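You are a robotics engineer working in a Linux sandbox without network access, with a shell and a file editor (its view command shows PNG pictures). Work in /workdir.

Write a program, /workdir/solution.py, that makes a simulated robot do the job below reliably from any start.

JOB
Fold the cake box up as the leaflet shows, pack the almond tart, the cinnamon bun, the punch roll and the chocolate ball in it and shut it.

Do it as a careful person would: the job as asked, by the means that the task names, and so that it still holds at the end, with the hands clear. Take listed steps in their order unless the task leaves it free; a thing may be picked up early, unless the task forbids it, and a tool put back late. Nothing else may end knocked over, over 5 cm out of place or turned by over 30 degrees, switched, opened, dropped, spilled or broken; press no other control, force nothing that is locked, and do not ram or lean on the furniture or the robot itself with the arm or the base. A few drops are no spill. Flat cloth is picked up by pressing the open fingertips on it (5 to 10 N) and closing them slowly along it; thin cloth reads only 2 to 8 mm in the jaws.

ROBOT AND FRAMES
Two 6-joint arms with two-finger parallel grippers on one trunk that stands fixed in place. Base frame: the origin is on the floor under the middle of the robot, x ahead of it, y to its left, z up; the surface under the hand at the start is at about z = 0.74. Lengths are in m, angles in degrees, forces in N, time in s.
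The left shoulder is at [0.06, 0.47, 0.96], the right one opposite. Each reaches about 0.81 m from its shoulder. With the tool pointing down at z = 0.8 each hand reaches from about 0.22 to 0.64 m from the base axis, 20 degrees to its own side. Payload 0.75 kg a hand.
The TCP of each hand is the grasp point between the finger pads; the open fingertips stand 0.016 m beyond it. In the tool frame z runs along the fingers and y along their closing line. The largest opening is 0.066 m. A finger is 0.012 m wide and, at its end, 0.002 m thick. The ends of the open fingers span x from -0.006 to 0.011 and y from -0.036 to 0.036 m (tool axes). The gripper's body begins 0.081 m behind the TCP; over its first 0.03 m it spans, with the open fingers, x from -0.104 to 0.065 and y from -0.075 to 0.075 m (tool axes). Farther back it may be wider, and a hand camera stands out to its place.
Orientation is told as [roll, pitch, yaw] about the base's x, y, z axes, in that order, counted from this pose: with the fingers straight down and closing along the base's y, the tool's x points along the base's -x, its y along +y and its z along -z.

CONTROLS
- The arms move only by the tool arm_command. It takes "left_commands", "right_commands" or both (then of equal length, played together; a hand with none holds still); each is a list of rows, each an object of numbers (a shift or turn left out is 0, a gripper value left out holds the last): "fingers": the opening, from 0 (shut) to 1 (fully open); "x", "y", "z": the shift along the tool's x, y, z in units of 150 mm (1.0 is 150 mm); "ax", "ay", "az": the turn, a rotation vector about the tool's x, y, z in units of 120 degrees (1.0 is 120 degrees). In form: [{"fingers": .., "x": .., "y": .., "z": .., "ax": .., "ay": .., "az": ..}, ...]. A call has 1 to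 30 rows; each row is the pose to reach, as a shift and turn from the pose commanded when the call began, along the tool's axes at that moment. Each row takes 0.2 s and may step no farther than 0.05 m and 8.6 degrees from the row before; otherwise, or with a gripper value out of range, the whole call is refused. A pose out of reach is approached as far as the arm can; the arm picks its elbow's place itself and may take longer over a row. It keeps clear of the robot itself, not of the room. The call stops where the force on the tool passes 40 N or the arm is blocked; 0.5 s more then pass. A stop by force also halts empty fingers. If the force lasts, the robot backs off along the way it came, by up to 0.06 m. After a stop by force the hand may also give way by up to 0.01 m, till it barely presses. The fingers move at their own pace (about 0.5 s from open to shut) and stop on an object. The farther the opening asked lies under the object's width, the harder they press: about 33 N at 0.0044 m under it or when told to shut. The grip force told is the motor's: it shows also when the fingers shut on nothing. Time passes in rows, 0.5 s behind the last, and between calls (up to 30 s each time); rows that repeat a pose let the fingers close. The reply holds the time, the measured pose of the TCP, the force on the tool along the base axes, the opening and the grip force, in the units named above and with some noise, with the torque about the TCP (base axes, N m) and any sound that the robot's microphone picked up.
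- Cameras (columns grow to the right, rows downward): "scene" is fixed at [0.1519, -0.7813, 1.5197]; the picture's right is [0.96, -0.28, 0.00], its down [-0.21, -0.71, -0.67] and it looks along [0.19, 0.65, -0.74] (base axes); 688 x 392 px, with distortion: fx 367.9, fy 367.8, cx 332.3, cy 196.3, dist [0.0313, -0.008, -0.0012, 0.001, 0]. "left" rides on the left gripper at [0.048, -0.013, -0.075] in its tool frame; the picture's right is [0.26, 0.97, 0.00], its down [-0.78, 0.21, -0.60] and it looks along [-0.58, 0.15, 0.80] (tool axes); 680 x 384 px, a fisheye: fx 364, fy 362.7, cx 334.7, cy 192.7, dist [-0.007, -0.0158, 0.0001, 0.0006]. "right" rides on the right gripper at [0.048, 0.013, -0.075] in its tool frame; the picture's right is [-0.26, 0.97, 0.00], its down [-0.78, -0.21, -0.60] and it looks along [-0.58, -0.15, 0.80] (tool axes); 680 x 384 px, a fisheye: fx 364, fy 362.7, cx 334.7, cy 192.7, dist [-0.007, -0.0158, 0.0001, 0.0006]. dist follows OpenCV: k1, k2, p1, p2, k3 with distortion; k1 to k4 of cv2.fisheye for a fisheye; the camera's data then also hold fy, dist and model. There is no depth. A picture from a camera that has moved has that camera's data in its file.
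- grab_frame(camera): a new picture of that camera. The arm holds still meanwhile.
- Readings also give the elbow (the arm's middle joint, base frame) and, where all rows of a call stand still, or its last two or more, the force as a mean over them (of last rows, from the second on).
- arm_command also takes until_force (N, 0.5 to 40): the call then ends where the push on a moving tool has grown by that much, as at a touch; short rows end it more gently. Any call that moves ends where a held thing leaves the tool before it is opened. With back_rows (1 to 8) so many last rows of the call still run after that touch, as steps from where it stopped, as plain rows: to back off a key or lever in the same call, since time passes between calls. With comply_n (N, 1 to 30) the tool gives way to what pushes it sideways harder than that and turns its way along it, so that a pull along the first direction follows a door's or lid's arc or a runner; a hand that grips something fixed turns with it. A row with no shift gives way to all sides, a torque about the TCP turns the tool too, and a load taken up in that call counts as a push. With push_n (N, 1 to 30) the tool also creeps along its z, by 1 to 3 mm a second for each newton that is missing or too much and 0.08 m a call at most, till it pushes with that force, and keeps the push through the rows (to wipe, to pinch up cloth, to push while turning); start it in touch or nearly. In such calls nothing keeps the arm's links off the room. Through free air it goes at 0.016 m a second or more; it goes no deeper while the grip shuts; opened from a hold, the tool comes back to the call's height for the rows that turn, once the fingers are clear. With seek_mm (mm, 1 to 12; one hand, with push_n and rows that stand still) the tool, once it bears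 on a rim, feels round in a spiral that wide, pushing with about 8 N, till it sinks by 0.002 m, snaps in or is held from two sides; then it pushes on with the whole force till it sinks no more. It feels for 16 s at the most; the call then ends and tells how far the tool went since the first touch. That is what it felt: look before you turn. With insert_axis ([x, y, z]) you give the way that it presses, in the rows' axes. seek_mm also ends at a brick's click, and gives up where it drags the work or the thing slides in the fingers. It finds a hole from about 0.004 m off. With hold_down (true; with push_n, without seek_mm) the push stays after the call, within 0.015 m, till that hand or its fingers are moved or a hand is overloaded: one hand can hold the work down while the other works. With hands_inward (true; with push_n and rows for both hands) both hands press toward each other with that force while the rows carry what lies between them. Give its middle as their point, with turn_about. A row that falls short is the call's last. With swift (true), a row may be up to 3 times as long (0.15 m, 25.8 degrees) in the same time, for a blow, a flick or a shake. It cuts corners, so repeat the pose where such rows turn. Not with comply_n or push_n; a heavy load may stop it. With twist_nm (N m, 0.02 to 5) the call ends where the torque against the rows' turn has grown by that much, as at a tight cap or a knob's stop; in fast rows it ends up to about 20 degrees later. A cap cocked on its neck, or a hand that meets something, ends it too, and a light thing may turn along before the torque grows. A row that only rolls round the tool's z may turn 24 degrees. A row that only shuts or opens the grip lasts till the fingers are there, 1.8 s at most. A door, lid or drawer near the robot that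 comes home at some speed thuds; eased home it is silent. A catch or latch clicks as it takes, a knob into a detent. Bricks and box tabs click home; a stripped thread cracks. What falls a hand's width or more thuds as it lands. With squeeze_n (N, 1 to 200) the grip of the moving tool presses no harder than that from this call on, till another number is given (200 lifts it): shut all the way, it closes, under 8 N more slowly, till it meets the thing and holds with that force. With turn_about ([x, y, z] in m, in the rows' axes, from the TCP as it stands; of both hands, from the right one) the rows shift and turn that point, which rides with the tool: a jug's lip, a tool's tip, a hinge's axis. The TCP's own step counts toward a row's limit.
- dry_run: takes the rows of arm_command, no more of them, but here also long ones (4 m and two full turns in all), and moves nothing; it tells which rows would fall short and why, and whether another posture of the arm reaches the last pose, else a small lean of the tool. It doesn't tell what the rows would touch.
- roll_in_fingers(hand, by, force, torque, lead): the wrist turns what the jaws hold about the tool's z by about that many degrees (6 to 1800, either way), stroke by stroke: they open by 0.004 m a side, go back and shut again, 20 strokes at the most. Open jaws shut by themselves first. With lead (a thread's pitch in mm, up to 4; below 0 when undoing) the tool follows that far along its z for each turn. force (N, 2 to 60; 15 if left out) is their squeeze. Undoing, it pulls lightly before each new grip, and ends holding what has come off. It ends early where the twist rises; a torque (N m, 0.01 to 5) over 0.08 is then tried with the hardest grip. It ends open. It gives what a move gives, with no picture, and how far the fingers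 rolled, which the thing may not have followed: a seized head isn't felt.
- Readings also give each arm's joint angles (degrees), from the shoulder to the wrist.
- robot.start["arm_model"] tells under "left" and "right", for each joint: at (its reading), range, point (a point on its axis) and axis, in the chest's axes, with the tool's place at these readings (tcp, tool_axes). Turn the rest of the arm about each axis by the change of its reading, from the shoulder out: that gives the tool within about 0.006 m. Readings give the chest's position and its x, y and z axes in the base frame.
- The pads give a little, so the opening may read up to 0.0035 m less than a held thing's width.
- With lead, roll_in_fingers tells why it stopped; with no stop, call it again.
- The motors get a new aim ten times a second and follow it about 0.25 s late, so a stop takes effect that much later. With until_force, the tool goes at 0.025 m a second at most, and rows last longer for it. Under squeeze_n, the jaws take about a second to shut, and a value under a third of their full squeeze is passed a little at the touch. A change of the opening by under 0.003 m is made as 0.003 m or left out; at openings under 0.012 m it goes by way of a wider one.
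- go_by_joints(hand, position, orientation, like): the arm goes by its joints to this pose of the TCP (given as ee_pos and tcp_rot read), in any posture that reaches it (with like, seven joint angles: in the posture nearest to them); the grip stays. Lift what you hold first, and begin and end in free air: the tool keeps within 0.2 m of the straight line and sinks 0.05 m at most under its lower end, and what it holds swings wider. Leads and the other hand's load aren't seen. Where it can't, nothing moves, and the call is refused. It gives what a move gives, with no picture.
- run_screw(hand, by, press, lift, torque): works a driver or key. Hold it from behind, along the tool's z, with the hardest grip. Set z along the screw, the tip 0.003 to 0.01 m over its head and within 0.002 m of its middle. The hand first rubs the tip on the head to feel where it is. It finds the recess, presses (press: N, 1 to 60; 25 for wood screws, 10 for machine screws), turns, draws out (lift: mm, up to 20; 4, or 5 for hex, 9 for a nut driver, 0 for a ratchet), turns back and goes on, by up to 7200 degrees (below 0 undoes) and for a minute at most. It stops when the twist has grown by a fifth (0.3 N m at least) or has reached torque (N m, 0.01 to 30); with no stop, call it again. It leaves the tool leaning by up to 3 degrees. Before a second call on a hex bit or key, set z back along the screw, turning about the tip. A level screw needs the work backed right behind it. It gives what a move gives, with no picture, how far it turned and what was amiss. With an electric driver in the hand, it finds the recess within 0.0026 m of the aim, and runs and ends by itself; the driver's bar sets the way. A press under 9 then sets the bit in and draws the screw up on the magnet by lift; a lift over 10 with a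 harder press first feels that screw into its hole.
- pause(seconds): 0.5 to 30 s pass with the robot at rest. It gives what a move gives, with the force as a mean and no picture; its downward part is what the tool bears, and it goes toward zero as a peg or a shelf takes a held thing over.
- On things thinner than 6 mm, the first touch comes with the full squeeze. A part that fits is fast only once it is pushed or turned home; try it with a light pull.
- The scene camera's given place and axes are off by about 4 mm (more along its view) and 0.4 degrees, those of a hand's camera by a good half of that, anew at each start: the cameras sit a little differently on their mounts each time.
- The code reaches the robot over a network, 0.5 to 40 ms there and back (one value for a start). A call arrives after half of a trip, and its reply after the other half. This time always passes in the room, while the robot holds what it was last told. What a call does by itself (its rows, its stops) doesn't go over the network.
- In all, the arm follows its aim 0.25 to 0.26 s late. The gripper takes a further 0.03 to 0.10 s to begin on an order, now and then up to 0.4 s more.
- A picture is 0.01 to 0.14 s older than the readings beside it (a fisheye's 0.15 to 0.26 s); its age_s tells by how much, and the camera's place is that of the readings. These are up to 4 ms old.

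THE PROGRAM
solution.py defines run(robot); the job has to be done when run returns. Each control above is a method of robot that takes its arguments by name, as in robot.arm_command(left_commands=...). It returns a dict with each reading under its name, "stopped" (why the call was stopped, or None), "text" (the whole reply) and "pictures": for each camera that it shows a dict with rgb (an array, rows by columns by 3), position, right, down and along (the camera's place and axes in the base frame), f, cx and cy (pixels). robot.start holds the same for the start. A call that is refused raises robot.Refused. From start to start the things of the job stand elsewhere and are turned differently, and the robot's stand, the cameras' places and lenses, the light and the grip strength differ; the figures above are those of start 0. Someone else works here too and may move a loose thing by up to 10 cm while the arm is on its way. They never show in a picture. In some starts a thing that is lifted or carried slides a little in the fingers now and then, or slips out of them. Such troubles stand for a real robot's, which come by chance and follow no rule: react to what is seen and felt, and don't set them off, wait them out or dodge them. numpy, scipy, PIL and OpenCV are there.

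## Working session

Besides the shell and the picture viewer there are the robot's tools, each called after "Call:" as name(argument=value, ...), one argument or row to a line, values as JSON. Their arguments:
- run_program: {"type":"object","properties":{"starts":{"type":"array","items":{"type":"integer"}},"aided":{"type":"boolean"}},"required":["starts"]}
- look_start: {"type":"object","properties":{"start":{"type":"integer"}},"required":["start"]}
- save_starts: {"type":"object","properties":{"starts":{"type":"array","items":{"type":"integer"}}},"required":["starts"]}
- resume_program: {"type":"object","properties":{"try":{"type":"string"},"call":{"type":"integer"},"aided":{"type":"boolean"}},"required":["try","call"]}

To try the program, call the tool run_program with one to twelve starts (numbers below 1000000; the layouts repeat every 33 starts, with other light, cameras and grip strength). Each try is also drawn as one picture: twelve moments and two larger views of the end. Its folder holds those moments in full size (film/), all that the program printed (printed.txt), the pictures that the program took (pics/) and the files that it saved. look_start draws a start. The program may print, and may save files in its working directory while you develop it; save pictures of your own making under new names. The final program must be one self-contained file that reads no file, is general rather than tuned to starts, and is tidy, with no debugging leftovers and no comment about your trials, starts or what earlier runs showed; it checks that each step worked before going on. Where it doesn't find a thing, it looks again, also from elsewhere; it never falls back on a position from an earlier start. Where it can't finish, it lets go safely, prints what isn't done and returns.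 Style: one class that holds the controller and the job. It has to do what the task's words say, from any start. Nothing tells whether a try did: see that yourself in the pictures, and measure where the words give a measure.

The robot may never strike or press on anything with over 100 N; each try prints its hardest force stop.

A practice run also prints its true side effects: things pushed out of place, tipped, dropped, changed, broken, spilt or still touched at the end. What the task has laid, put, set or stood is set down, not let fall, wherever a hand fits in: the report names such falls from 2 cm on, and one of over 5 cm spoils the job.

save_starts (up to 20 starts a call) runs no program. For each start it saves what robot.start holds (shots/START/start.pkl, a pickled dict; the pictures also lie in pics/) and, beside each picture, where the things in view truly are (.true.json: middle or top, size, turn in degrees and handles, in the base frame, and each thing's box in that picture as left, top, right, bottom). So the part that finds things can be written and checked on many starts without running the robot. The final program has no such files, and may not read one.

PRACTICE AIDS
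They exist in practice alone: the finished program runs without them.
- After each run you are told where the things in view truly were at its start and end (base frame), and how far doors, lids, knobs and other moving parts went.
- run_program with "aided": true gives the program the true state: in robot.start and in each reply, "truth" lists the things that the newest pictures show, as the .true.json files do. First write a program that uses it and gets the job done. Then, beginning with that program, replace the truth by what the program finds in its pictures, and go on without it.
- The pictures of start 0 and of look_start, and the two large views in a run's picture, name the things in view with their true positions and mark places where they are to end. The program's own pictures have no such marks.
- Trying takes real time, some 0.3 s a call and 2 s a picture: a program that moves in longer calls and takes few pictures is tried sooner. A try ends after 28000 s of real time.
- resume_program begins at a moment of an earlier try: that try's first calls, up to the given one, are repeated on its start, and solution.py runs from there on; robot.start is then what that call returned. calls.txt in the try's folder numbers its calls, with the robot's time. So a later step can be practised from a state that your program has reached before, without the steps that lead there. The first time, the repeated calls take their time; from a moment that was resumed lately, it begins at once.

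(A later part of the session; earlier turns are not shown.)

View /workdir/runs/093_start37/fit_0552.jpg

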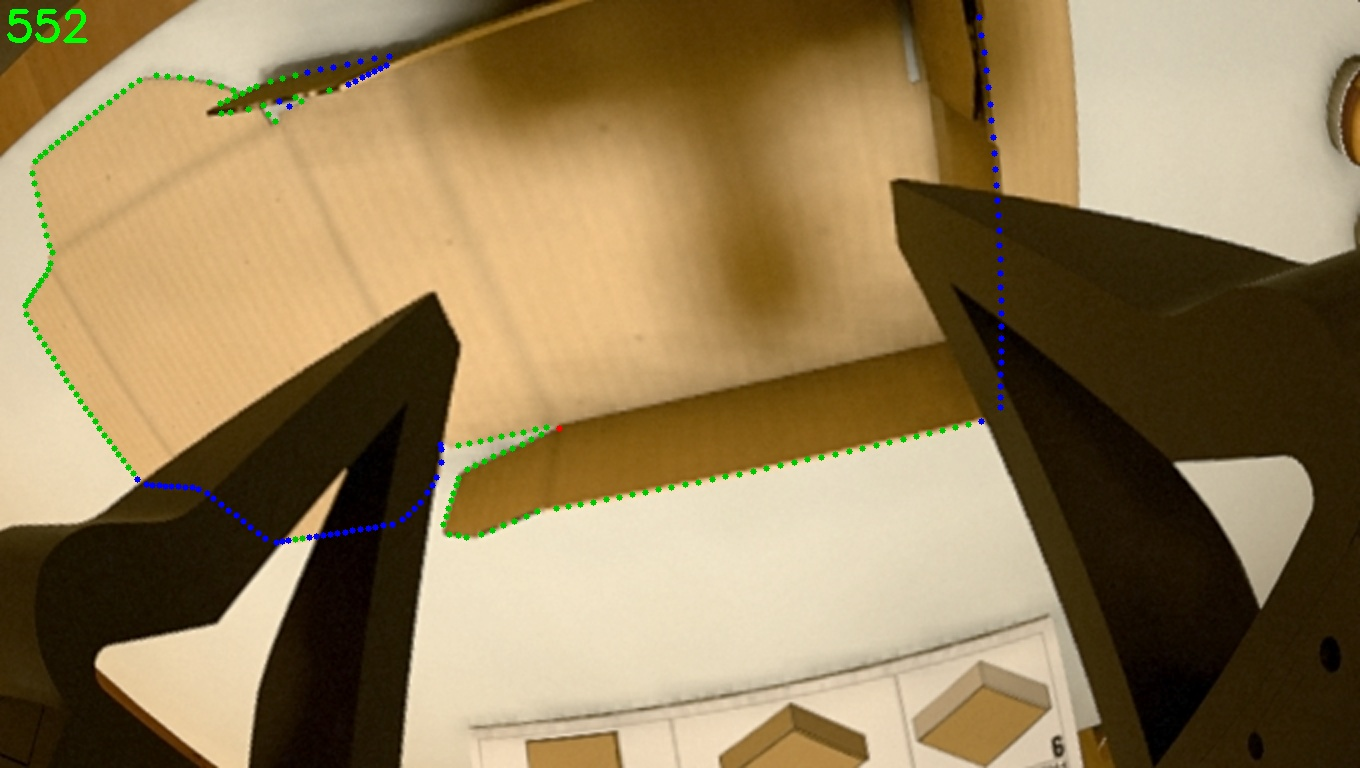

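```bash
cd /workdir && cat core.py
```

```text
import re
from contextlib import suppress
from functools import partial
from itertools import product

import cv2
import numpy as np
from scipy.ndimage import map_coordinates
from scipy.spatial.transform import Rotation

# Lengths are in millimetres and angles in degrees, except in calls to the robot.
TABLE = 740.0
HANDS = ('left', 'right')
SIDE = {'right': 1, 'left': -1}
DOWN = np.diag([-1.0, 1.0, -1.0])
EX, EY, EZ = np.eye(3)
SHOULDER = {hand: np.array([60.0, -470.0 * s, 960.0]) for hand, s in SIDE.items()}

# The arm: upper arm (forward, up), forearm, wrist to TCP.
UPPER, FORE, HAND = np.array([59.6, 0.0, 300.0]), 300.0, 199.7
TIP = np.array([3.7, 0.0, 16.0])
# Silhouette lines of the finger nearer to the hand camera and of the farther one.
FINGER_LINES = np.array([
    [[[9, 4.4, 14], [14, 18.1, -14]], [[7, -0.2, 16], [1.5, -0.25, 16]], [[-1.45, 0, 14], [-3.95, 0, -14]]],
    [[[9, 5.6, 14], [14, 20.5, -14]], [[7, -0.25, 16], [1.5, -0.25, 16]], [[-1.15, 0, 14], [-7.0, 0, -14]]]])


class Trouble(Exception):
    """A step could not be done."""


class Stopped(Trouble):
    """A move was cut short."""


def mirrored(half):
    return half + [(-x, y) for x, y in half[::-1]]


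def blank():
    """The panels of the box: name -> (parent, point on the crease, crease axis, outline), lying flat.

    The origin is the middle of the floor; y runs towards the lid and x towards the right side.
    """
    panels = {
        'floor': (None, (0, 0), (1, 0), mirrored([(83.5, -87.1), (83.5, 87.1)])),
        'front': ('floor', (0, -87.1), (-1, 0), mirrored([(84.3, -139.2), (84.3, -87.1)])),
        'top': ('front', (0, -139.2), (-1, 0), mirrored([(81.3, -143.9), (82.5, -139.2)])),
        'inner': ('top', (0, -143.9), (-1, 0), mirrored(
            [(29.5, -194.5), (30.5, -196.2), (62, -196.2), (63, -194.5), (78.5, -194.5), (81.3, -143.9)])),
        'back': ('floor', (0, 87.1), (1, 0), mirrored([(83, 87.1), (83, 139.3)])),
        'lid': ('back', (0, 139.3), (1, 0), mirrored([(80.3, 139.3), (80.3, 307)])),
        'flap': ('lid', (0, 307), (1, 0), mirrored([(75, 307), (64, 352.4)])),
    }
    for s, tag in ((1, '+'), (-1, '-')):
        for name, parent, point, axis, outline in (
                ('side', 'floor', (83.5, 0), (0, -s), [(83.5, -84.7), (135.6, -84.7), (135.6, 84.7), (83.5, 84.7)]),
                ('ear', 'side' + tag, (110, -84.7), (-1, 0),
                 [(86, -144.4), (124.5, -144.4), (134.5, -126), (134.5, -84.7), (86, -84.7)]),
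                ('heel', 'side' + tag, (110, 84.7), (1, 0),
                 [(86.3, 84.7), (134.5, 84.7), (134.5, 122.5), (124.3, 142), (86.3, 142)]),
                ('wing', 'lid', (80.3, 222), (0, -s),
                 [(80.3, 143.8), (88, 146.5), (96, 152), (110.3, 168), (124.3, 192), (124.3, 284.6), (80.3, 302)])):
            panels[name + tag] = (parent, (s * point[0], point[1]), axis, [(s * x, y) for x, y in outline][::s])
    return panels


PANELS = blank()
NAMES = list(PANELS)
MAP_CORNER, MAP_SHAPE, MAP_STEP = np.array([200.0, -100.0]), (54, 58), 10.0
SLOTS = [[(s * 28, -84), (s * 28, -80.3), (s * 64.5, -80.3), (s * 64.5, -84)][::s] for s in (1, -1)]

# Layout of the estimated state: for each arm its joint offsets, base shift and camera mount;
# the scene camera's mount; the box's place (x, y, yaw) and its creases; the error of one picture.
ARM = {'left': 0, 'right': 15}
SCENE, BOX, SHOT, SIZE = 30, 36, 53, 59
CREASE = {name: BOX + 2 + i for i, name in enumerate(NAMES) if i}


def turn(axis, angle=None):
    """Rotation matrix about a unit axis, or of a rotation vector."""
    axis = np.asarray(axis, float)
    return cv2.Rodrigues(np.radians(axis if angle is None else axis * angle))[0]


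def turn_vector(R):
    return Rotation.from_matrix(R).as_rotvec(degrees=True)


def unit(v):
    v = np.asarray(v, float)
    return v / (np.linalg.norm(v, axis=-1, keepdims=True) + 1e-12)


def wrap(angle):
    return (angle + 180) % 360 - 180


def chain(hand, q):
    """TCP, tool axes and the (point, axis) of each joint at joint angles q."""
    s = SIDE[hand]
    shoulder = SHOULDER[hand]
    A = turn(EZ, s * q[0])
    elbow = shoulder + A @ turn(EY, q[1]) @ UPPER
    F = A @ turn(EY, q[1] + q[2])
    wrist = elbow + FORE * F[:, 2]
    G = F @ turn(EZ, s * q[3])
    R = G @ turn(EY, q[4]) @ turn(EZ, s * q[5])
    joints = [(shoulder, s * EZ), (shoulder, A[:, 1]), (elbow, A[:, 1]),
              (wrist, s * F[:, 2]), (wrist, G[:, 1]), (wrist, s * R[:, 2])]
    return wrist + HAND * R[:, 2], R, joints


def solve(hand, p, R, like=None):
    """Joint angles of a tool pose, in the wrist posture nearest to `like`; None out of reach."""
    s = SIDE[hand]
    w = p - HAND * R[:, 2] - SHOULDER[hand]
    d, upper = np.linalg.norm(w), np.linalg.norm(UPPER)
    if not 60 < d < upper + FORE:
        return None
    heading, slope = np.degrees([np.arctan2(w[1], w[0]), np.arctan2(np.hypot(w[0], w[1]), w[2])])
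    lift = slope - np.degrees(np.arccos((upper ** 2 + d * d - FORE ** 2) / (2 * upper * d))
                              + np.arctan2(UPPER[0], UPPER[2]))
    fore = slope + np.degrees(np.arccos((FORE ** 2 + d * d - upper ** 2) / (2 * FORE * d)))
    M = (turn(EZ, heading) @ turn(EY, fore)).T @ R
    bend, roll = np.degrees([np.arccos(np.clip(M[2, 2], -1, 1)), np.arctan2(M[1, 2], M[0, 2])])
    if abs(roll) > 145 if like is None else abs(wrap(s * roll - like[3])) > 90:
        bend, roll = -bend, wrap(roll + 180)
    N = (turn(EZ, roll) @ turn(EY, bend)).T @ M
    return np.array([s * heading, lift, fore - lift, s * roll, bend, s * np.degrees(np.arctan2(N[1, 0], N[0, 0]))])


def stretch(hand, p, R=DOWN):
    """How far the wrist is from the shoulder at a tool pose, or when the tool points down at a place on the table."""
    return np.linalg.norm(np.r_[p, TABLE + 20][:3] - HAND * R[:, 2] - SHOULDER[hand])


def servo_error(hand, q, press=0.0):
    """How far each joint sags past its command while the tool presses down, and how far friction holds it back."""
    p, R, joints = chain(hand, q)
    shoulder, elbow, wrist = joints[0][0], joints[2][0], joints[3][0]
    weights = [(shoulder + 0.65 * (elbow - shoulder), 8.8, 1), (elbow + 0.6 * (wrist - elbow), 8.3, 2),
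               (wrist + R @ [-8, 0, 90], 7.4, 5), (p + R @ TIP, -press, 5)]
    load = np.array([sum(w * (a[1] * (c[0] - o[0]) - a[0] * (c[1] - o[1])) for c, w, k in weights if k >= j) / 1000
                     for j, (o, a) in enumerate(joints)])
    return load * [0, 0.152, 0.145, 0.85, 0.8, 0], np.array([0.24, 0.3 + 0.055 * abs(load[1]), 0.46, 0.15, 0.1, 0.38])


def project(lens, position, axes, points):
    """Pixels of points for a camera at `position` whose `axes` are its right, down and along."""
    x, y, z = np.moveaxis((points - position) @ axes, -1, 0)
    k = lens['dist']
    if lens['model'] == 'fisheye':
        r = np.hypot(x, y) + 1e-9
        t = np.arctan2(r, z)
        scale = t * np.polyval([k[3], k[2], k[1], k[0], 1], t * t) / r
        u, v, unseen = x * scale, y * scale, t > 1.35
    else:
        x, y = x / np.maximum(z, 1), y / np.maximum(z, 1)
        r = x * x + y * y
        scale = np.polyval([k[4], k[1], k[0], 1], r)
        u = x * scale + 2 * k[2] * x * y + k[3] * (r + 2 * x * x)
        v = y * scale + 2 * k[3] * x * y + k[2] * (r + 2 * y * y)
        unseen = r > 2.5
    pixels = np.stack([u * lens['f'] + lens['cx'], v * lens['fy'] + lens['cy']], -1)
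    pixels[unseen] = -1000
    return pixels


def panel_frames(x):
    """For each panel the rotation and shift that take its flat coordinates to the base frame."""
    frames = {'floor': (turn(EZ, x[BOX + 2]), np.array([x[BOX], x[BOX + 1], TABLE + 1]))}
    for name in NAMES[1:]:
        parent, point, axis, _ = PANELS[name]
        R, t = frames[parent]
        folded = R @ turn([*axis, 0], x[CREASE[name]])
        frames[name] = folded, t + (R - folded) @ [*point, 0]
    return frames


def inside(outline, points):
    a = np.asarray(outline, float)
    b = np.roll(a, -1, 0)
    x, y = points[:, :1], points[:, 1:2]
    spans = (a[:, 1] > y) != (b[:, 1] > y)
    return (spans & (x < a[:, 0] + (y - a[:, 1]) * (b[:, 0] - a[:, 0]) / (b[:, 1] - a[:, 1] + 1e-9))).sum(1) % 2 == 1


def first_hit(frames, origin, points):
    """Distance along the rays from origin through the points to the nearest card, and that panel's index."""
    rays = unit(points - origin)
    depth, which = np.full(len(rays), np.inf), np.full(len(rays), -1)
    for i, name in enumerate(NAMES):
        R, t = frames[name]
        o, d = (origin - t) @ R, rays @ R
        s = -o[2] / np.where(abs(d[:, 2]) < 1e-9, 1e-9, d[:, 2])
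        at = o[:2] + s[:, None] * d[:, :2]
        hit = (s > 0) & (s < depth) & inside(PANELS[name][3], at)
        if not i:
            hit &= ~inside(SLOTS[0], at) & ~inside(SLOTS[1], at)
        depth[hit], which[hit] = s[hit], i
    return depth, which


def edge_samples(step=5.0):
    """Points along all panel edges: panel index, flat place, direction and inward normal."""
    index, place, along = [], [], []
    for i, outline in list(enumerate(p[3] for p in PANELS.values())) + [(0, s) for s in SLOTS]:
        corners = np.array(outline, float)
        for a, b in zip(corners, np.roll(corners, -1, 0)):
            length = np.linalg.norm(b - a)
            count = int((length - 3) / step)
            for k in range(count):
                index.append(i)
                place.append([*(a + unit(b - a) * (1.5 + (length - 3) * (k + 0.5) / count)), 0])
                along.append([*unit(b - a), 0])
    return np.array(index), np.array(place), np.array(along), np.cross(EZ, along)


EDGE_PANEL, EDGE_PLACE, EDGE_ALONG, EDGE_INWARD = edge_samples()


def ramp(values, low, high):
    return np.clip((values - low) / (high - low), 0, 1).astype(np.float32)


def filled(image, size):
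    """The image with all hollows narrower than `size` filled up."""
    return cv2.morphologyEx(np.float32(image), cv2.MORPH_CLOSE, np.ones((size, size)))


def pastry_looks(name, u, v):
    """The height of a pastry's outline, and (colour, weight, region) of what is seen at places (u, v) around it."""
    r, oval, side = np.hypot(u, v), np.hypot(u / 27.5, v / 19.5), abs(v) < 10
    return {
        'almond tart': (21, [('crust', 1.4, abs(oval - 1) < 0.06), ('crust', -1.8, oval < 0.8), ('dark', -2, oval < 0.8),
                             ('green', -2, oval < 0.8), ('orange', -1, oval < 0.8)]),
        'cinnamon bun': (17, [('swirled', 0.7, r < 25), ('orange', 0.35, r < 25), ('orange', -1, abs(r - 34) < 4)]),
        'punch roll': (17, [('green', 0.8, side & (abs(u) < 19)), ('dark', 0.2, side & (abs(abs(u) - 27) < 5)),
                            ('green', -1, (abs(abs(v) - 19) < 4) & (abs(u) < 25))]),
        'chocolate ball': (12, [('speckled', 1.1, r < 16), ('speckled', -1, abs(r - 28) < 4), ('orange', -0.6, r < 16)]),
    }[name]


class Core:
    def __init__(self, robot):
        self.robot = robot
        self.reading = robot.start
        self.x = np.zeros(SIZE)
        arm = [1, 0.7, 0.7, 3, 3, 4, 6, 6, 4, 0.9, 0.9, 3.4, 0.25, 0.25, 0.25]
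        self.P = np.diag(np.square(arm * 2 + [4, 4, 10, 0.5, 0.5, 0.5] + [15, 15, 3] + [0.01] * 14 + [1] * 6))
        self.goal = {hand: self.joints(hand) for hand in HANDS}
        self.aim = {hand: q - servo_error(hand, q)[0] for hand, q in self.goal.items()}
        self.way = {hand: np.zeros(6) for hand in HANDS}
        self.press = {hand: 0.0 for hand in HANDS}
        self.gap = {hand: 66.0 for hand in HANDS}
        self.merit = self.clicks = 0
        self.places, self.doubted = {}, np.zeros(2)
        self.pale, self.table = np.zeros(MAP_SHAPE, np.uint8), np.zeros((1, 2), np.float32)
        self.layout = None
        self.calls = 0  # DEV

    # ---- where the hands and cameras truly are

    def joints(self, hand):
        r = self.reading
        R = Rotation.from_euler('xyz', r[hand + '_tcp_rot'], degrees=True).as_matrix() @ DOWN
        told = np.delete(r[hand + '_joint angles'], 2)
        q = solve(hand, 1000 * np.array(r[hand + '_ee_pos']), R, told)
        return told if q is None or abs(q - told).max() > 0.5 else q

    def tool(self, hand, q=None, x=None):
        x = (self.x if x is None else x)[ARM[hand]:]
        p, R, _ = chain(hand, (self.joints(hand) if q is None else q) + x[:6])
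        return p + x[6:9], R

    def joints_for(self, hand, p, R, like=None):
        x = self.x[ARM[hand]:]
        q = solve(hand, p - x[6:9], R, like)
        return None if q is None else q - x[:6]

    def opening(self, hand):
        return 1000 * self.reading[hand + '_opening']

    @staticmethod
    def mount(hand, x):
        """Place and axes of a hand's camera in its tool frame."""
        s, x = SIDE[hand], x[ARM[hand]:]
        axes = np.array([[-0.2560 * s, -0.7757, -0.5768], [0.9667, -0.2054 * s, -0.1527 * s], [0, -0.5967, 0.8025]])
        return np.array([48, 12.45 * s, -74.6]) + axes @ x[9:12], axes @ turn(x[12:15])

    def camera(self, shot, x=None):
        x = self.x if x is None else x
        if shot['name'] == 'scene':
            axes = np.c_[shot['right'], shot['down'], shot['along']]
            return 1000 * np.array(shot['position']) + axes @ x[SCENE:SCENE + 3], axes @ turn(x[SCENE + 3:SCENE + 6])
        p, R = self.tool(shot['name'], shot['joints'], x)
        place, axes = self.mount(shot['name'], x)
        return p + R @ place + x[SHOT:SHOT + 3], turn(x[SHOT + 3:SHOT + 6]) @ R @ axes

    def call(self, control, **arguments):
        self.calls += 1  # DEV
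        try:
            reply = getattr(self.robot, control)(**arguments)
        except self.robot.Refused as refusal:
            self.log('REFUSED', control, refusal)  # DEV
            raise Stopped(str(refusal)) from refusal
        if 'time' in reply:
            self.reading = reply
        self.clicks += ''.join(re.findall('heard:.*', reply['text'])).count('click')
        self.reply = reply if control != 'dry_run' else self.reply  # DEV
        return reply

    def photo(self, name):
        if name != 'scene':
            self.call('pause', seconds=0.5)
        shot = dict(self.call('grab_frame', camera=name)['pictures'][name], name=name)
        if name != 'scene':
            shot['joints'], shot['opening'] = self.joints(name), self.opening(name)
        self.x[SHOT:] = 0
        self.P[SHOT:], self.P[:, SHOT:] = 0, 0
        self.P[SHOT:, SHOT:] = np.diag(np.square([0.5] * 3 + [0.12] * 3))
        return shot

    # ---- fitting the model to pictures

    def fit(self, shot, find_edges, rounds=7, free=None):
        """Updates the state from the edges in one picture; returns the share of the expected edges that agree.

        find_edges(x) gives a function from a state to pixels, the edges' normals there, and a search along those.
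        """
        x, P = self.x.copy(), self.P.copy()
        information = np.linalg.inv(self.P)
        for k in range(rounds):
            spread = P + self.P * 0.3 ** k
< truncated lines 337-430 >
... gap)
            far_out = first_hit(frames, eye, points - 2.2 * gap)[1]
            uv = project(shot, eye, axes, points)
            seen = (own == EDGE_PANEL) & (abs(facing) > 0.1) & (uv > 3).all(1) & (uv < [width_ - 4, height - 4]).all(1)
            outline = (behind < 0) & (far_out < 0)
            # In front of flat card an upright panel shows as darker.
            level = np.array([abs(frames[n][0][2, 2]) for n in NAMES])
            overlap = (behind >= 0) & (far_out == behind) & (depth_out > distance + 8) & (level[behind] > level[EDGE_PANEL] + 0.4)
            use = seen & (outline | overlap) & np.isin(EDGE_PANEL, [NAMES.index(n) for n in panels])
            panel, place, outline = EDGE_PANEL[use], place[use], outline[use]
            normal = unit(project(shot, eye, axes, points[use] + 0.1 * along[use]) - uv[use]) @ [[0, -1], [1, 0]]
            normal *= np.sign(((project(shot, eye, axes, (points + gap)[use]) - uv[use]) * normal).sum(1))[:, None]

            def pixels(state):
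                moved = panel_frames(state)
                turned = np.array([moved[n][0] for n in NAMES])[panel]
                at = np.einsum('nij,nj->ni', turned, place) + np.array([moved[n][1] for n in NAMES])[panel]
                return project(shot, *self.camera(shot, state), at)

            def search(here, width):
                def rise(image):
                    values = self.profiles(image, here, normal)[1]
                    return values[:, 6:] - values[:, :-6]
                steps, hidden = self.profiles(dark, here, normal, outside=1.0)
                score = np.where(outline[:, None], np.minimum(rise(brown), -rise(blue)), -rise(light))
                score[(hidden[:, 6:] > 0) | (hidden[:, :-6] > 0)] = 0
                clear = hidden[:, abs(steps) < 3].max(1, initial=0) == 0
                return *self.best_step(steps[3:-3], score, width, 0.08), clear * np.where(outline, 1, 0.4)
            return pixels, normal, search
        return find_edges

    def fit_box(self, shot):
        return self.fit(shot, self.box_edges(shot))

    def from_above(self, shot, corner, shape, step, height=0.0):
        """The picture as it falls on a level plane, in rows along x and columns along y; black where unseen."""
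        grid = np.moveaxis(np.indices(shape), 0, -1) * step + corner
        uv = project(shot, *self.camera(shot), np.dstack([grid, np.full(shape, TABLE + height)])).astype(np.float32)
        return cv2.remap(shot['rgb'], uv[..., 0], uv[..., 1], cv2.INTER_LINEAR).astype(np.float32)

    def spot_box(self, shot, reach, yaws, guess):
        """Searches a picture for the box as it is folded; returns its (x, y, yaw) and the share of its area that speaks for it."""
        x, eye, step, half = self.x.copy(), self.camera(shot)[0], 6.0, 75
        x[[CREASE[name] for name in guess]] = list(guess.values())
        corner, size = x[BOX:BOX + 2] - reach - half * step, int(2 * reach / step) + 2 * half + 1
        view = self.from_above(shot, corner, (size, size), step)
        light, brown = view.mean(2), np.log((view[..., 0] + 4) / (view[..., 2] + 4))
        bright = np.percentile(light[light > 0], 95) if light.any() else 1.0
        brown -= np.percentile(brown[light >= min(0.7 * bright, light.max())], 20)
        card = (np.clip((brown - 0.22) / 0.12, -1, 1) * ((light > 0.4 * bright) & (brown < 0.75))).astype(np.float32)
        found = []
        for x[BOX + 2] in yaws:
            shape = np.zeros((2 * half + 1,) * 2, np.uint8)
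            for name, (R, t) in panel_frames(x).items():
                rays = np.array(PANELS[name][3]) @ R[:, :2].T + t - eye
                shadow = eye[:2] + rays[:, :2] * (TABLE - eye[2]) / np.minimum(rays[:, 2:], -20) - x[BOX:BOX + 2]
                cv2.fillPoly(shape, [np.int32((shadow[:, ::-1] / step + half) * 16)], 1, shift=4)
            pattern = 2 * shape.astype(np.float32) - cv2.dilate(shape, np.ones((11, 11)))
            _, score, _, (column, row) = cv2.minMaxLoc(cv2.matchTemplate(card, pattern, cv2.TM_CCORR))
            found.append((np.r_[corner + (np.array([row, column]) + half) * step, x[BOX + 2]], score / abs(pattern).sum()))
        return max(found, key=lambda fit: fit[1])

    def colours(self, shot, corner, shape, step, height):
        """Maps of how well each place on a level plane shows each colour, measured against the pale table."""
        rgb = shot['rgb'][::4, ::4].reshape(-1, 3) + 4.0
        rgb = rgb[rgb.mean(1) > 0.65 * np.percentile(rgb.mean(1), 95)]
        brown = rgb[:, 0] / rgb[:, 2]
        white = np.median(rgb[brown <= np.percentile(brown, 50)], 0)
        view = (self.from_above(shot, corner, shape, step, height) + 4) / white
        red, brown, light = np.log(view[..., 0] / view[..., 1]), np.log(view[..., 0] / view[..., 2]), view.max(2)
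        shade = light / np.maximum(filled(light, 31), 0.3)
        low, high = -filled(-shade, 5), filled(shade, 5)
        orange = ramp(brown + filled(-brown, 41), 0.3, 0.55) * ramp(brown, 0.7, 0.95) * ramp(red, 0.2, 0.3) * ramp(light, 0.12, 0.25)
        return {'orange': filled(orange, 3), 'swirled': filled(orange * ramp(cv2.blur(high - low, (5, 5)), 0.03, 0.08), 3),
                'crust': ramp(red - cv2.erode(np.float32(red), np.ones((5, 5))), 0.08, 0.2) * ramp(light, 0.2, 0.35),
                'green': ramp(red, -0.1, -0.22) * ramp(light, 0.12, 0.25),
                'speckled': ramp((high - low) / (low + 0.1), 0.25, 0.6) * ramp(low, 0.55, 0.4),
                'dark': ramp(shade, 0.5, 0.35)}

    def map_table(self, shot):
        """Adds what a picture shows of the pale table to its outline."""
        rgb = shot['rgb'][::4, ::4].reshape(-1, 3) + 4.0
        white = np.median(rgb[rgb[:, 2] >= np.percentile(rgb[:, 2], 92)], 0)
        view = (self.from_above(shot, MAP_CORNER, MAP_SHAPE, MAP_STEP) + 4) / white
        self.pale |= (view[..., 2] > 0.6) & (view[..., 0] < 1.25 * view[..., 2])
        patches = cv2.findContours(cv2.morphologyEx(self.pale, cv2.MORPH_OPEN, np.ones((3, 3))), cv2.RETR_EXTERNAL, cv2.CHAIN_APPROX_SIMPLE)[0]
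        if patches:
            points = MAP_CORNER + MAP_STEP * max(patches, key=cv2.contourArea)[:, 0, ::-1]
            self.table = cv2.convexHull(np.float32(np.vstack([points, self.x[BOX:BOX + 2]])))

    def on_table(self, point):
        """How far a point lies inside the table's edge."""
        return cv2.pointPolygonTest(self.table, np.float32(point[:2]), True)

    def spot_pastry(self, shot, name, middle, reach):
        """Searches a picture for a pastry around a place; returns its (x, y, yaw) and a score of up to 1."""
        step, half = 1.5, 28
        grid = (np.indices((2 * half + 1,) * 2) - half) * step
        corner, size = middle[:2] - reach - half * step, int(2 * reach / step) + 2 * half + 1
        colours = self.colours(shot, corner, (size, size), step, pastry_looks(name, 0, 0)[0])
        yaws, scores = np.arange(0, 180, 180 if name in ('cinnamon bun', 'chocolate ball') else 12), []
        for yaw in yaws:
            regions = pastry_looks(name, *np.tensordot(turn(EZ, -yaw)[:2, :2], grid, 1))[1]
            score = sum(weight * cv2.matchTemplate(colours[colour], np.float32(region / region.sum()), cv2.TM_CCORR)
                        for colour, weight, region in regions)
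            scores.append(cv2.GaussianBlur(score, (0, 0), 0.8))
        scores = np.array(scores)
        best = np.unravel_index(scores.argmax(), scores.shape)
        places = np.moveaxis(np.indices(scores.shape[1:]), 0, -1)
        weights = np.maximum(scores - scores[best] + 0.1, 0) * (abs(places - best[1:]).max(2) < 6)
        centre = (weights.sum(0)[..., None] * places).sum((0, 1)) / weights.sum()
        yaw = np.angle(weights.sum((1, 2)) @ np.exp(2j * np.radians(yaws)), deg=True) / 2
        return np.r_[corner + (centre + half) * step, yaw], float(scores[best])

    def loosen(self, shift=0.0, yaw=0.0):
        standing = [(i, 1.5) for i in CREASE.values() if abs(self.x[i]) > 8 and self.P[i, i] < 9]
        for i, sigma in [(BOX, shift), (BOX + 1, shift), (BOX + 2, yaw)] + standing:
            self.P[i, i] += sigma ** 2

    def expect(self, name, angle, sigma):
        i = CREASE[name]
        self.x[i] = angle
        self.P[i], self.P[:, i] = 0, 0
        self.P[i, i] = sigma ** 2

    # ---- moving

    def jump(self, hand, q):
        """Goes by the joints to these angles, which also fixes the pose commanded."""
        way = np.sign(q - self.joints(hand))
        sag, friction = servo_error(hand, q)
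        aim = q - sag + friction * way
        p, R, _ = chain(hand, aim)
        position, orientation = np.round(p / 1000, 5), Rotation.from_matrix(R @ DOWN).as_euler('xyz', degrees=True)
        stopped = self.call('go_by_joints', hand=hand, position=position.tolist(), orientation=orientation.tolist(),
                            like=np.insert(q, 2, 0).tolist())['stopped']
        self.aim[hand], self.way[hand], self.goal[hand] = aim, way, q
        if stopped:
            self.note('JUMPSTOP ' + stopped[:150] + str(q) + str(self.joints(hand)), hand)  # DEV
            self.halt([hand], stopped)

    def halt(self, hands, reason):
        """Gives up what the hands were doing."""
        for hand in hands:
            q = self.goal[hand] = self.joints(hand)
            self.aim[hand] = q - servo_error(hand, q)[0]
            self.way[hand], self.press[hand], self.gap[hand] = np.zeros(6), 0.0, self.opening(hand)
        raise Stopped(reason)

    def row(self, hand, aim, opening=None):
        """A row of a command that takes a hand to these joint angles and this opening."""
        (p0, R0, _), (p, R, _) = chain(hand, self.aim[hand]), chain(hand, aim)
        values = [*((p - p0) @ R0 / 150).tolist(), *(turn_vector(R0.T @ R) / 120).tolist()]
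        if opening is not None:
            values.append(float(np.clip(opening / 66, 0, 1)))
        return dict(zip(('x', 'y', 'z', 'ax', 'ay', 'az', 'fingers'), values))

    def reaches(self, hand, p, R):
        """Whether a hand can take a pose with some room to spare, and with its wrist well bent."""
        q = self.joints_for(hand, p - 4 * EX, R)
        if q is None or abs(q[3]) > 100 or q[4] < 14 or abs(q[5]) > 165 or stretch(hand, p, R) > 585:
            return False
        with suppress(Stopped):
            return p[0] > 340 or 'no clear posture' not in self.call('dry_run', **{hand + '_commands': [self.row(hand, q)]})['text']

    def send(self, plans, again=2, **options):
        """Plays rows of (joint aims, opening in mm or None) for one or both hands."""
        steps = {hand: [] for hand in plans}
        for hand, plan in plans.items():
            last = self.aim[hand]
            for aim, opening in plan:
                (p0, R0, _), (p, R, _) = chain(hand, last), chain(hand, aim)
                parts = int(max(np.linalg.norm(p - p0) / 46, np.linalg.norm(turn_vector(R0.T @ R)) / 8.2)) + 1
                steps[hand] += [(last + (aim - last) * (k + 1) / parts, opening) for k in range(parts)]
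                last = aim
        count = max(map(len, steps.values()))
        for first in range(0, count, 30):
            commands = {}
            for hand, plan in steps.items():
                rows = [plan[min(k, len(plan) - 1)] for k in range(first, min(first + 30, count))]
                commands[hand + '_commands'] = [self.row(hand, *row) for row in rows]
                self.aim[hand] = rows[-1][0]
            reply = self.call('arm_command', **commands, **options)
            stopped = reply['stopped'] or ''.join(re.findall('out of reach.*', reply['text']))
            if not stopped:
                continue
            self.note('STOP ' + stopped[:150], hand)  # DEV
            for hand in plans:
                q = self.joints(hand)
                self.aim[hand] = q - servo_error(hand, q)[0]
            # When card slips in the jaws or they let go of it, the robot drops its command: it is given again.
            row = re.search(r'row (\d+)', stopped)
            if row and again and ('left the tool' in stopped or 'short by 0.0 m' in stopped):
                done = first + int(row.group(1)) - 1
                rest = {hand: plan[min(done, len(plan) - 1):] for hand, plan in steps.items()}
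                return self.send(rest, again - 1, **options)
            self.halt(plans, stopped)

    def plan(self, hand, poses, speed=25.0, spin=6.5, press=0.0, jaws=66.0, steady=False):
        """Rows that take the tool through (TCP, axes, opening) poses, making up for sag and friction."""
        q, rows = self.goal[hand], []
        p0, R0 = self.tool(hand, q)
        way, before, told, pressed = self.way[hand], self.gap[hand], self.gap[hand], self.press[hand]
        for p, R, opening in poses:
            twist = turn_vector(R @ R0.T)
            opening = before if opening is None else opening
            count = int(np.ceil(max(1, np.linalg.norm(p - p0) / speed, np.linalg.norm(twist) / spin,
                                    abs(press - pressed) / 6, abs(opening - before) / jaws)))
            end = self.joints_for(hand, p, R, q)
            if steady and end is not None:
                count = max(count, int(abs(wrap(end - q)).max() / 4) + 1)
            for t in np.arange(1, count + 1) / count:
                new = self.joints_for(hand, p0 + t * (p - p0), turn(twist * t) @ R0, q)
                if new is None:
                    raise Trouble('a place is out of reach')
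                way = np.where((abs(new - q) > 0.02) & (not steady), np.sign(new - q), way)
                q = new
                sag, friction = servo_error(hand, q, pressed + t * (press - pressed))
                # The jaws take no step under 3 mm.
                gap = before + t * (opening - before)
                if min(abs(gap - told), abs(gap - opening)) > 3.05 or t == 1:
                    told = gap
                rows.append((q - sag + friction * way, told))
            p0, R0, before, pressed = p, R, opening, press
        self.goal[hand], self.way[hand], self.press[hand], self.gap[hand] = q, way, press, before
        return rows

    def move(self, hand, poses, speed=25.0, spin=6.5, press=0.0, jaws=66.0, steady=False, wait=0, **options):
        rows = self.plan(hand, poses, speed, spin, press, jaws, steady)
        self.send({hand: rows + rows[-1:] * wait}, **options)

    def trim(self, hand, tolerance=0.7, tries=4):
        """Nudges the joints until the tool has come to its goal."""
        goal = self.goal[hand]
        friction = servo_error(hand, goal)[1]
        for _ in range(tries):
            error = goal - self.joints(hand)
            off = abs(error) * [9, 9, 6, 3.5, 3.5, 1] > 0.6 * tolerance
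            if not off.any():
                break
            way = np.where(off, np.sign(error), self.way[hand])
            aim = self.aim[hand] + off * error + 0.8 * friction * (way - self.way[hand])
            self.way[hand] = way
            self.send({hand: [(aim, None)] * 2})
```

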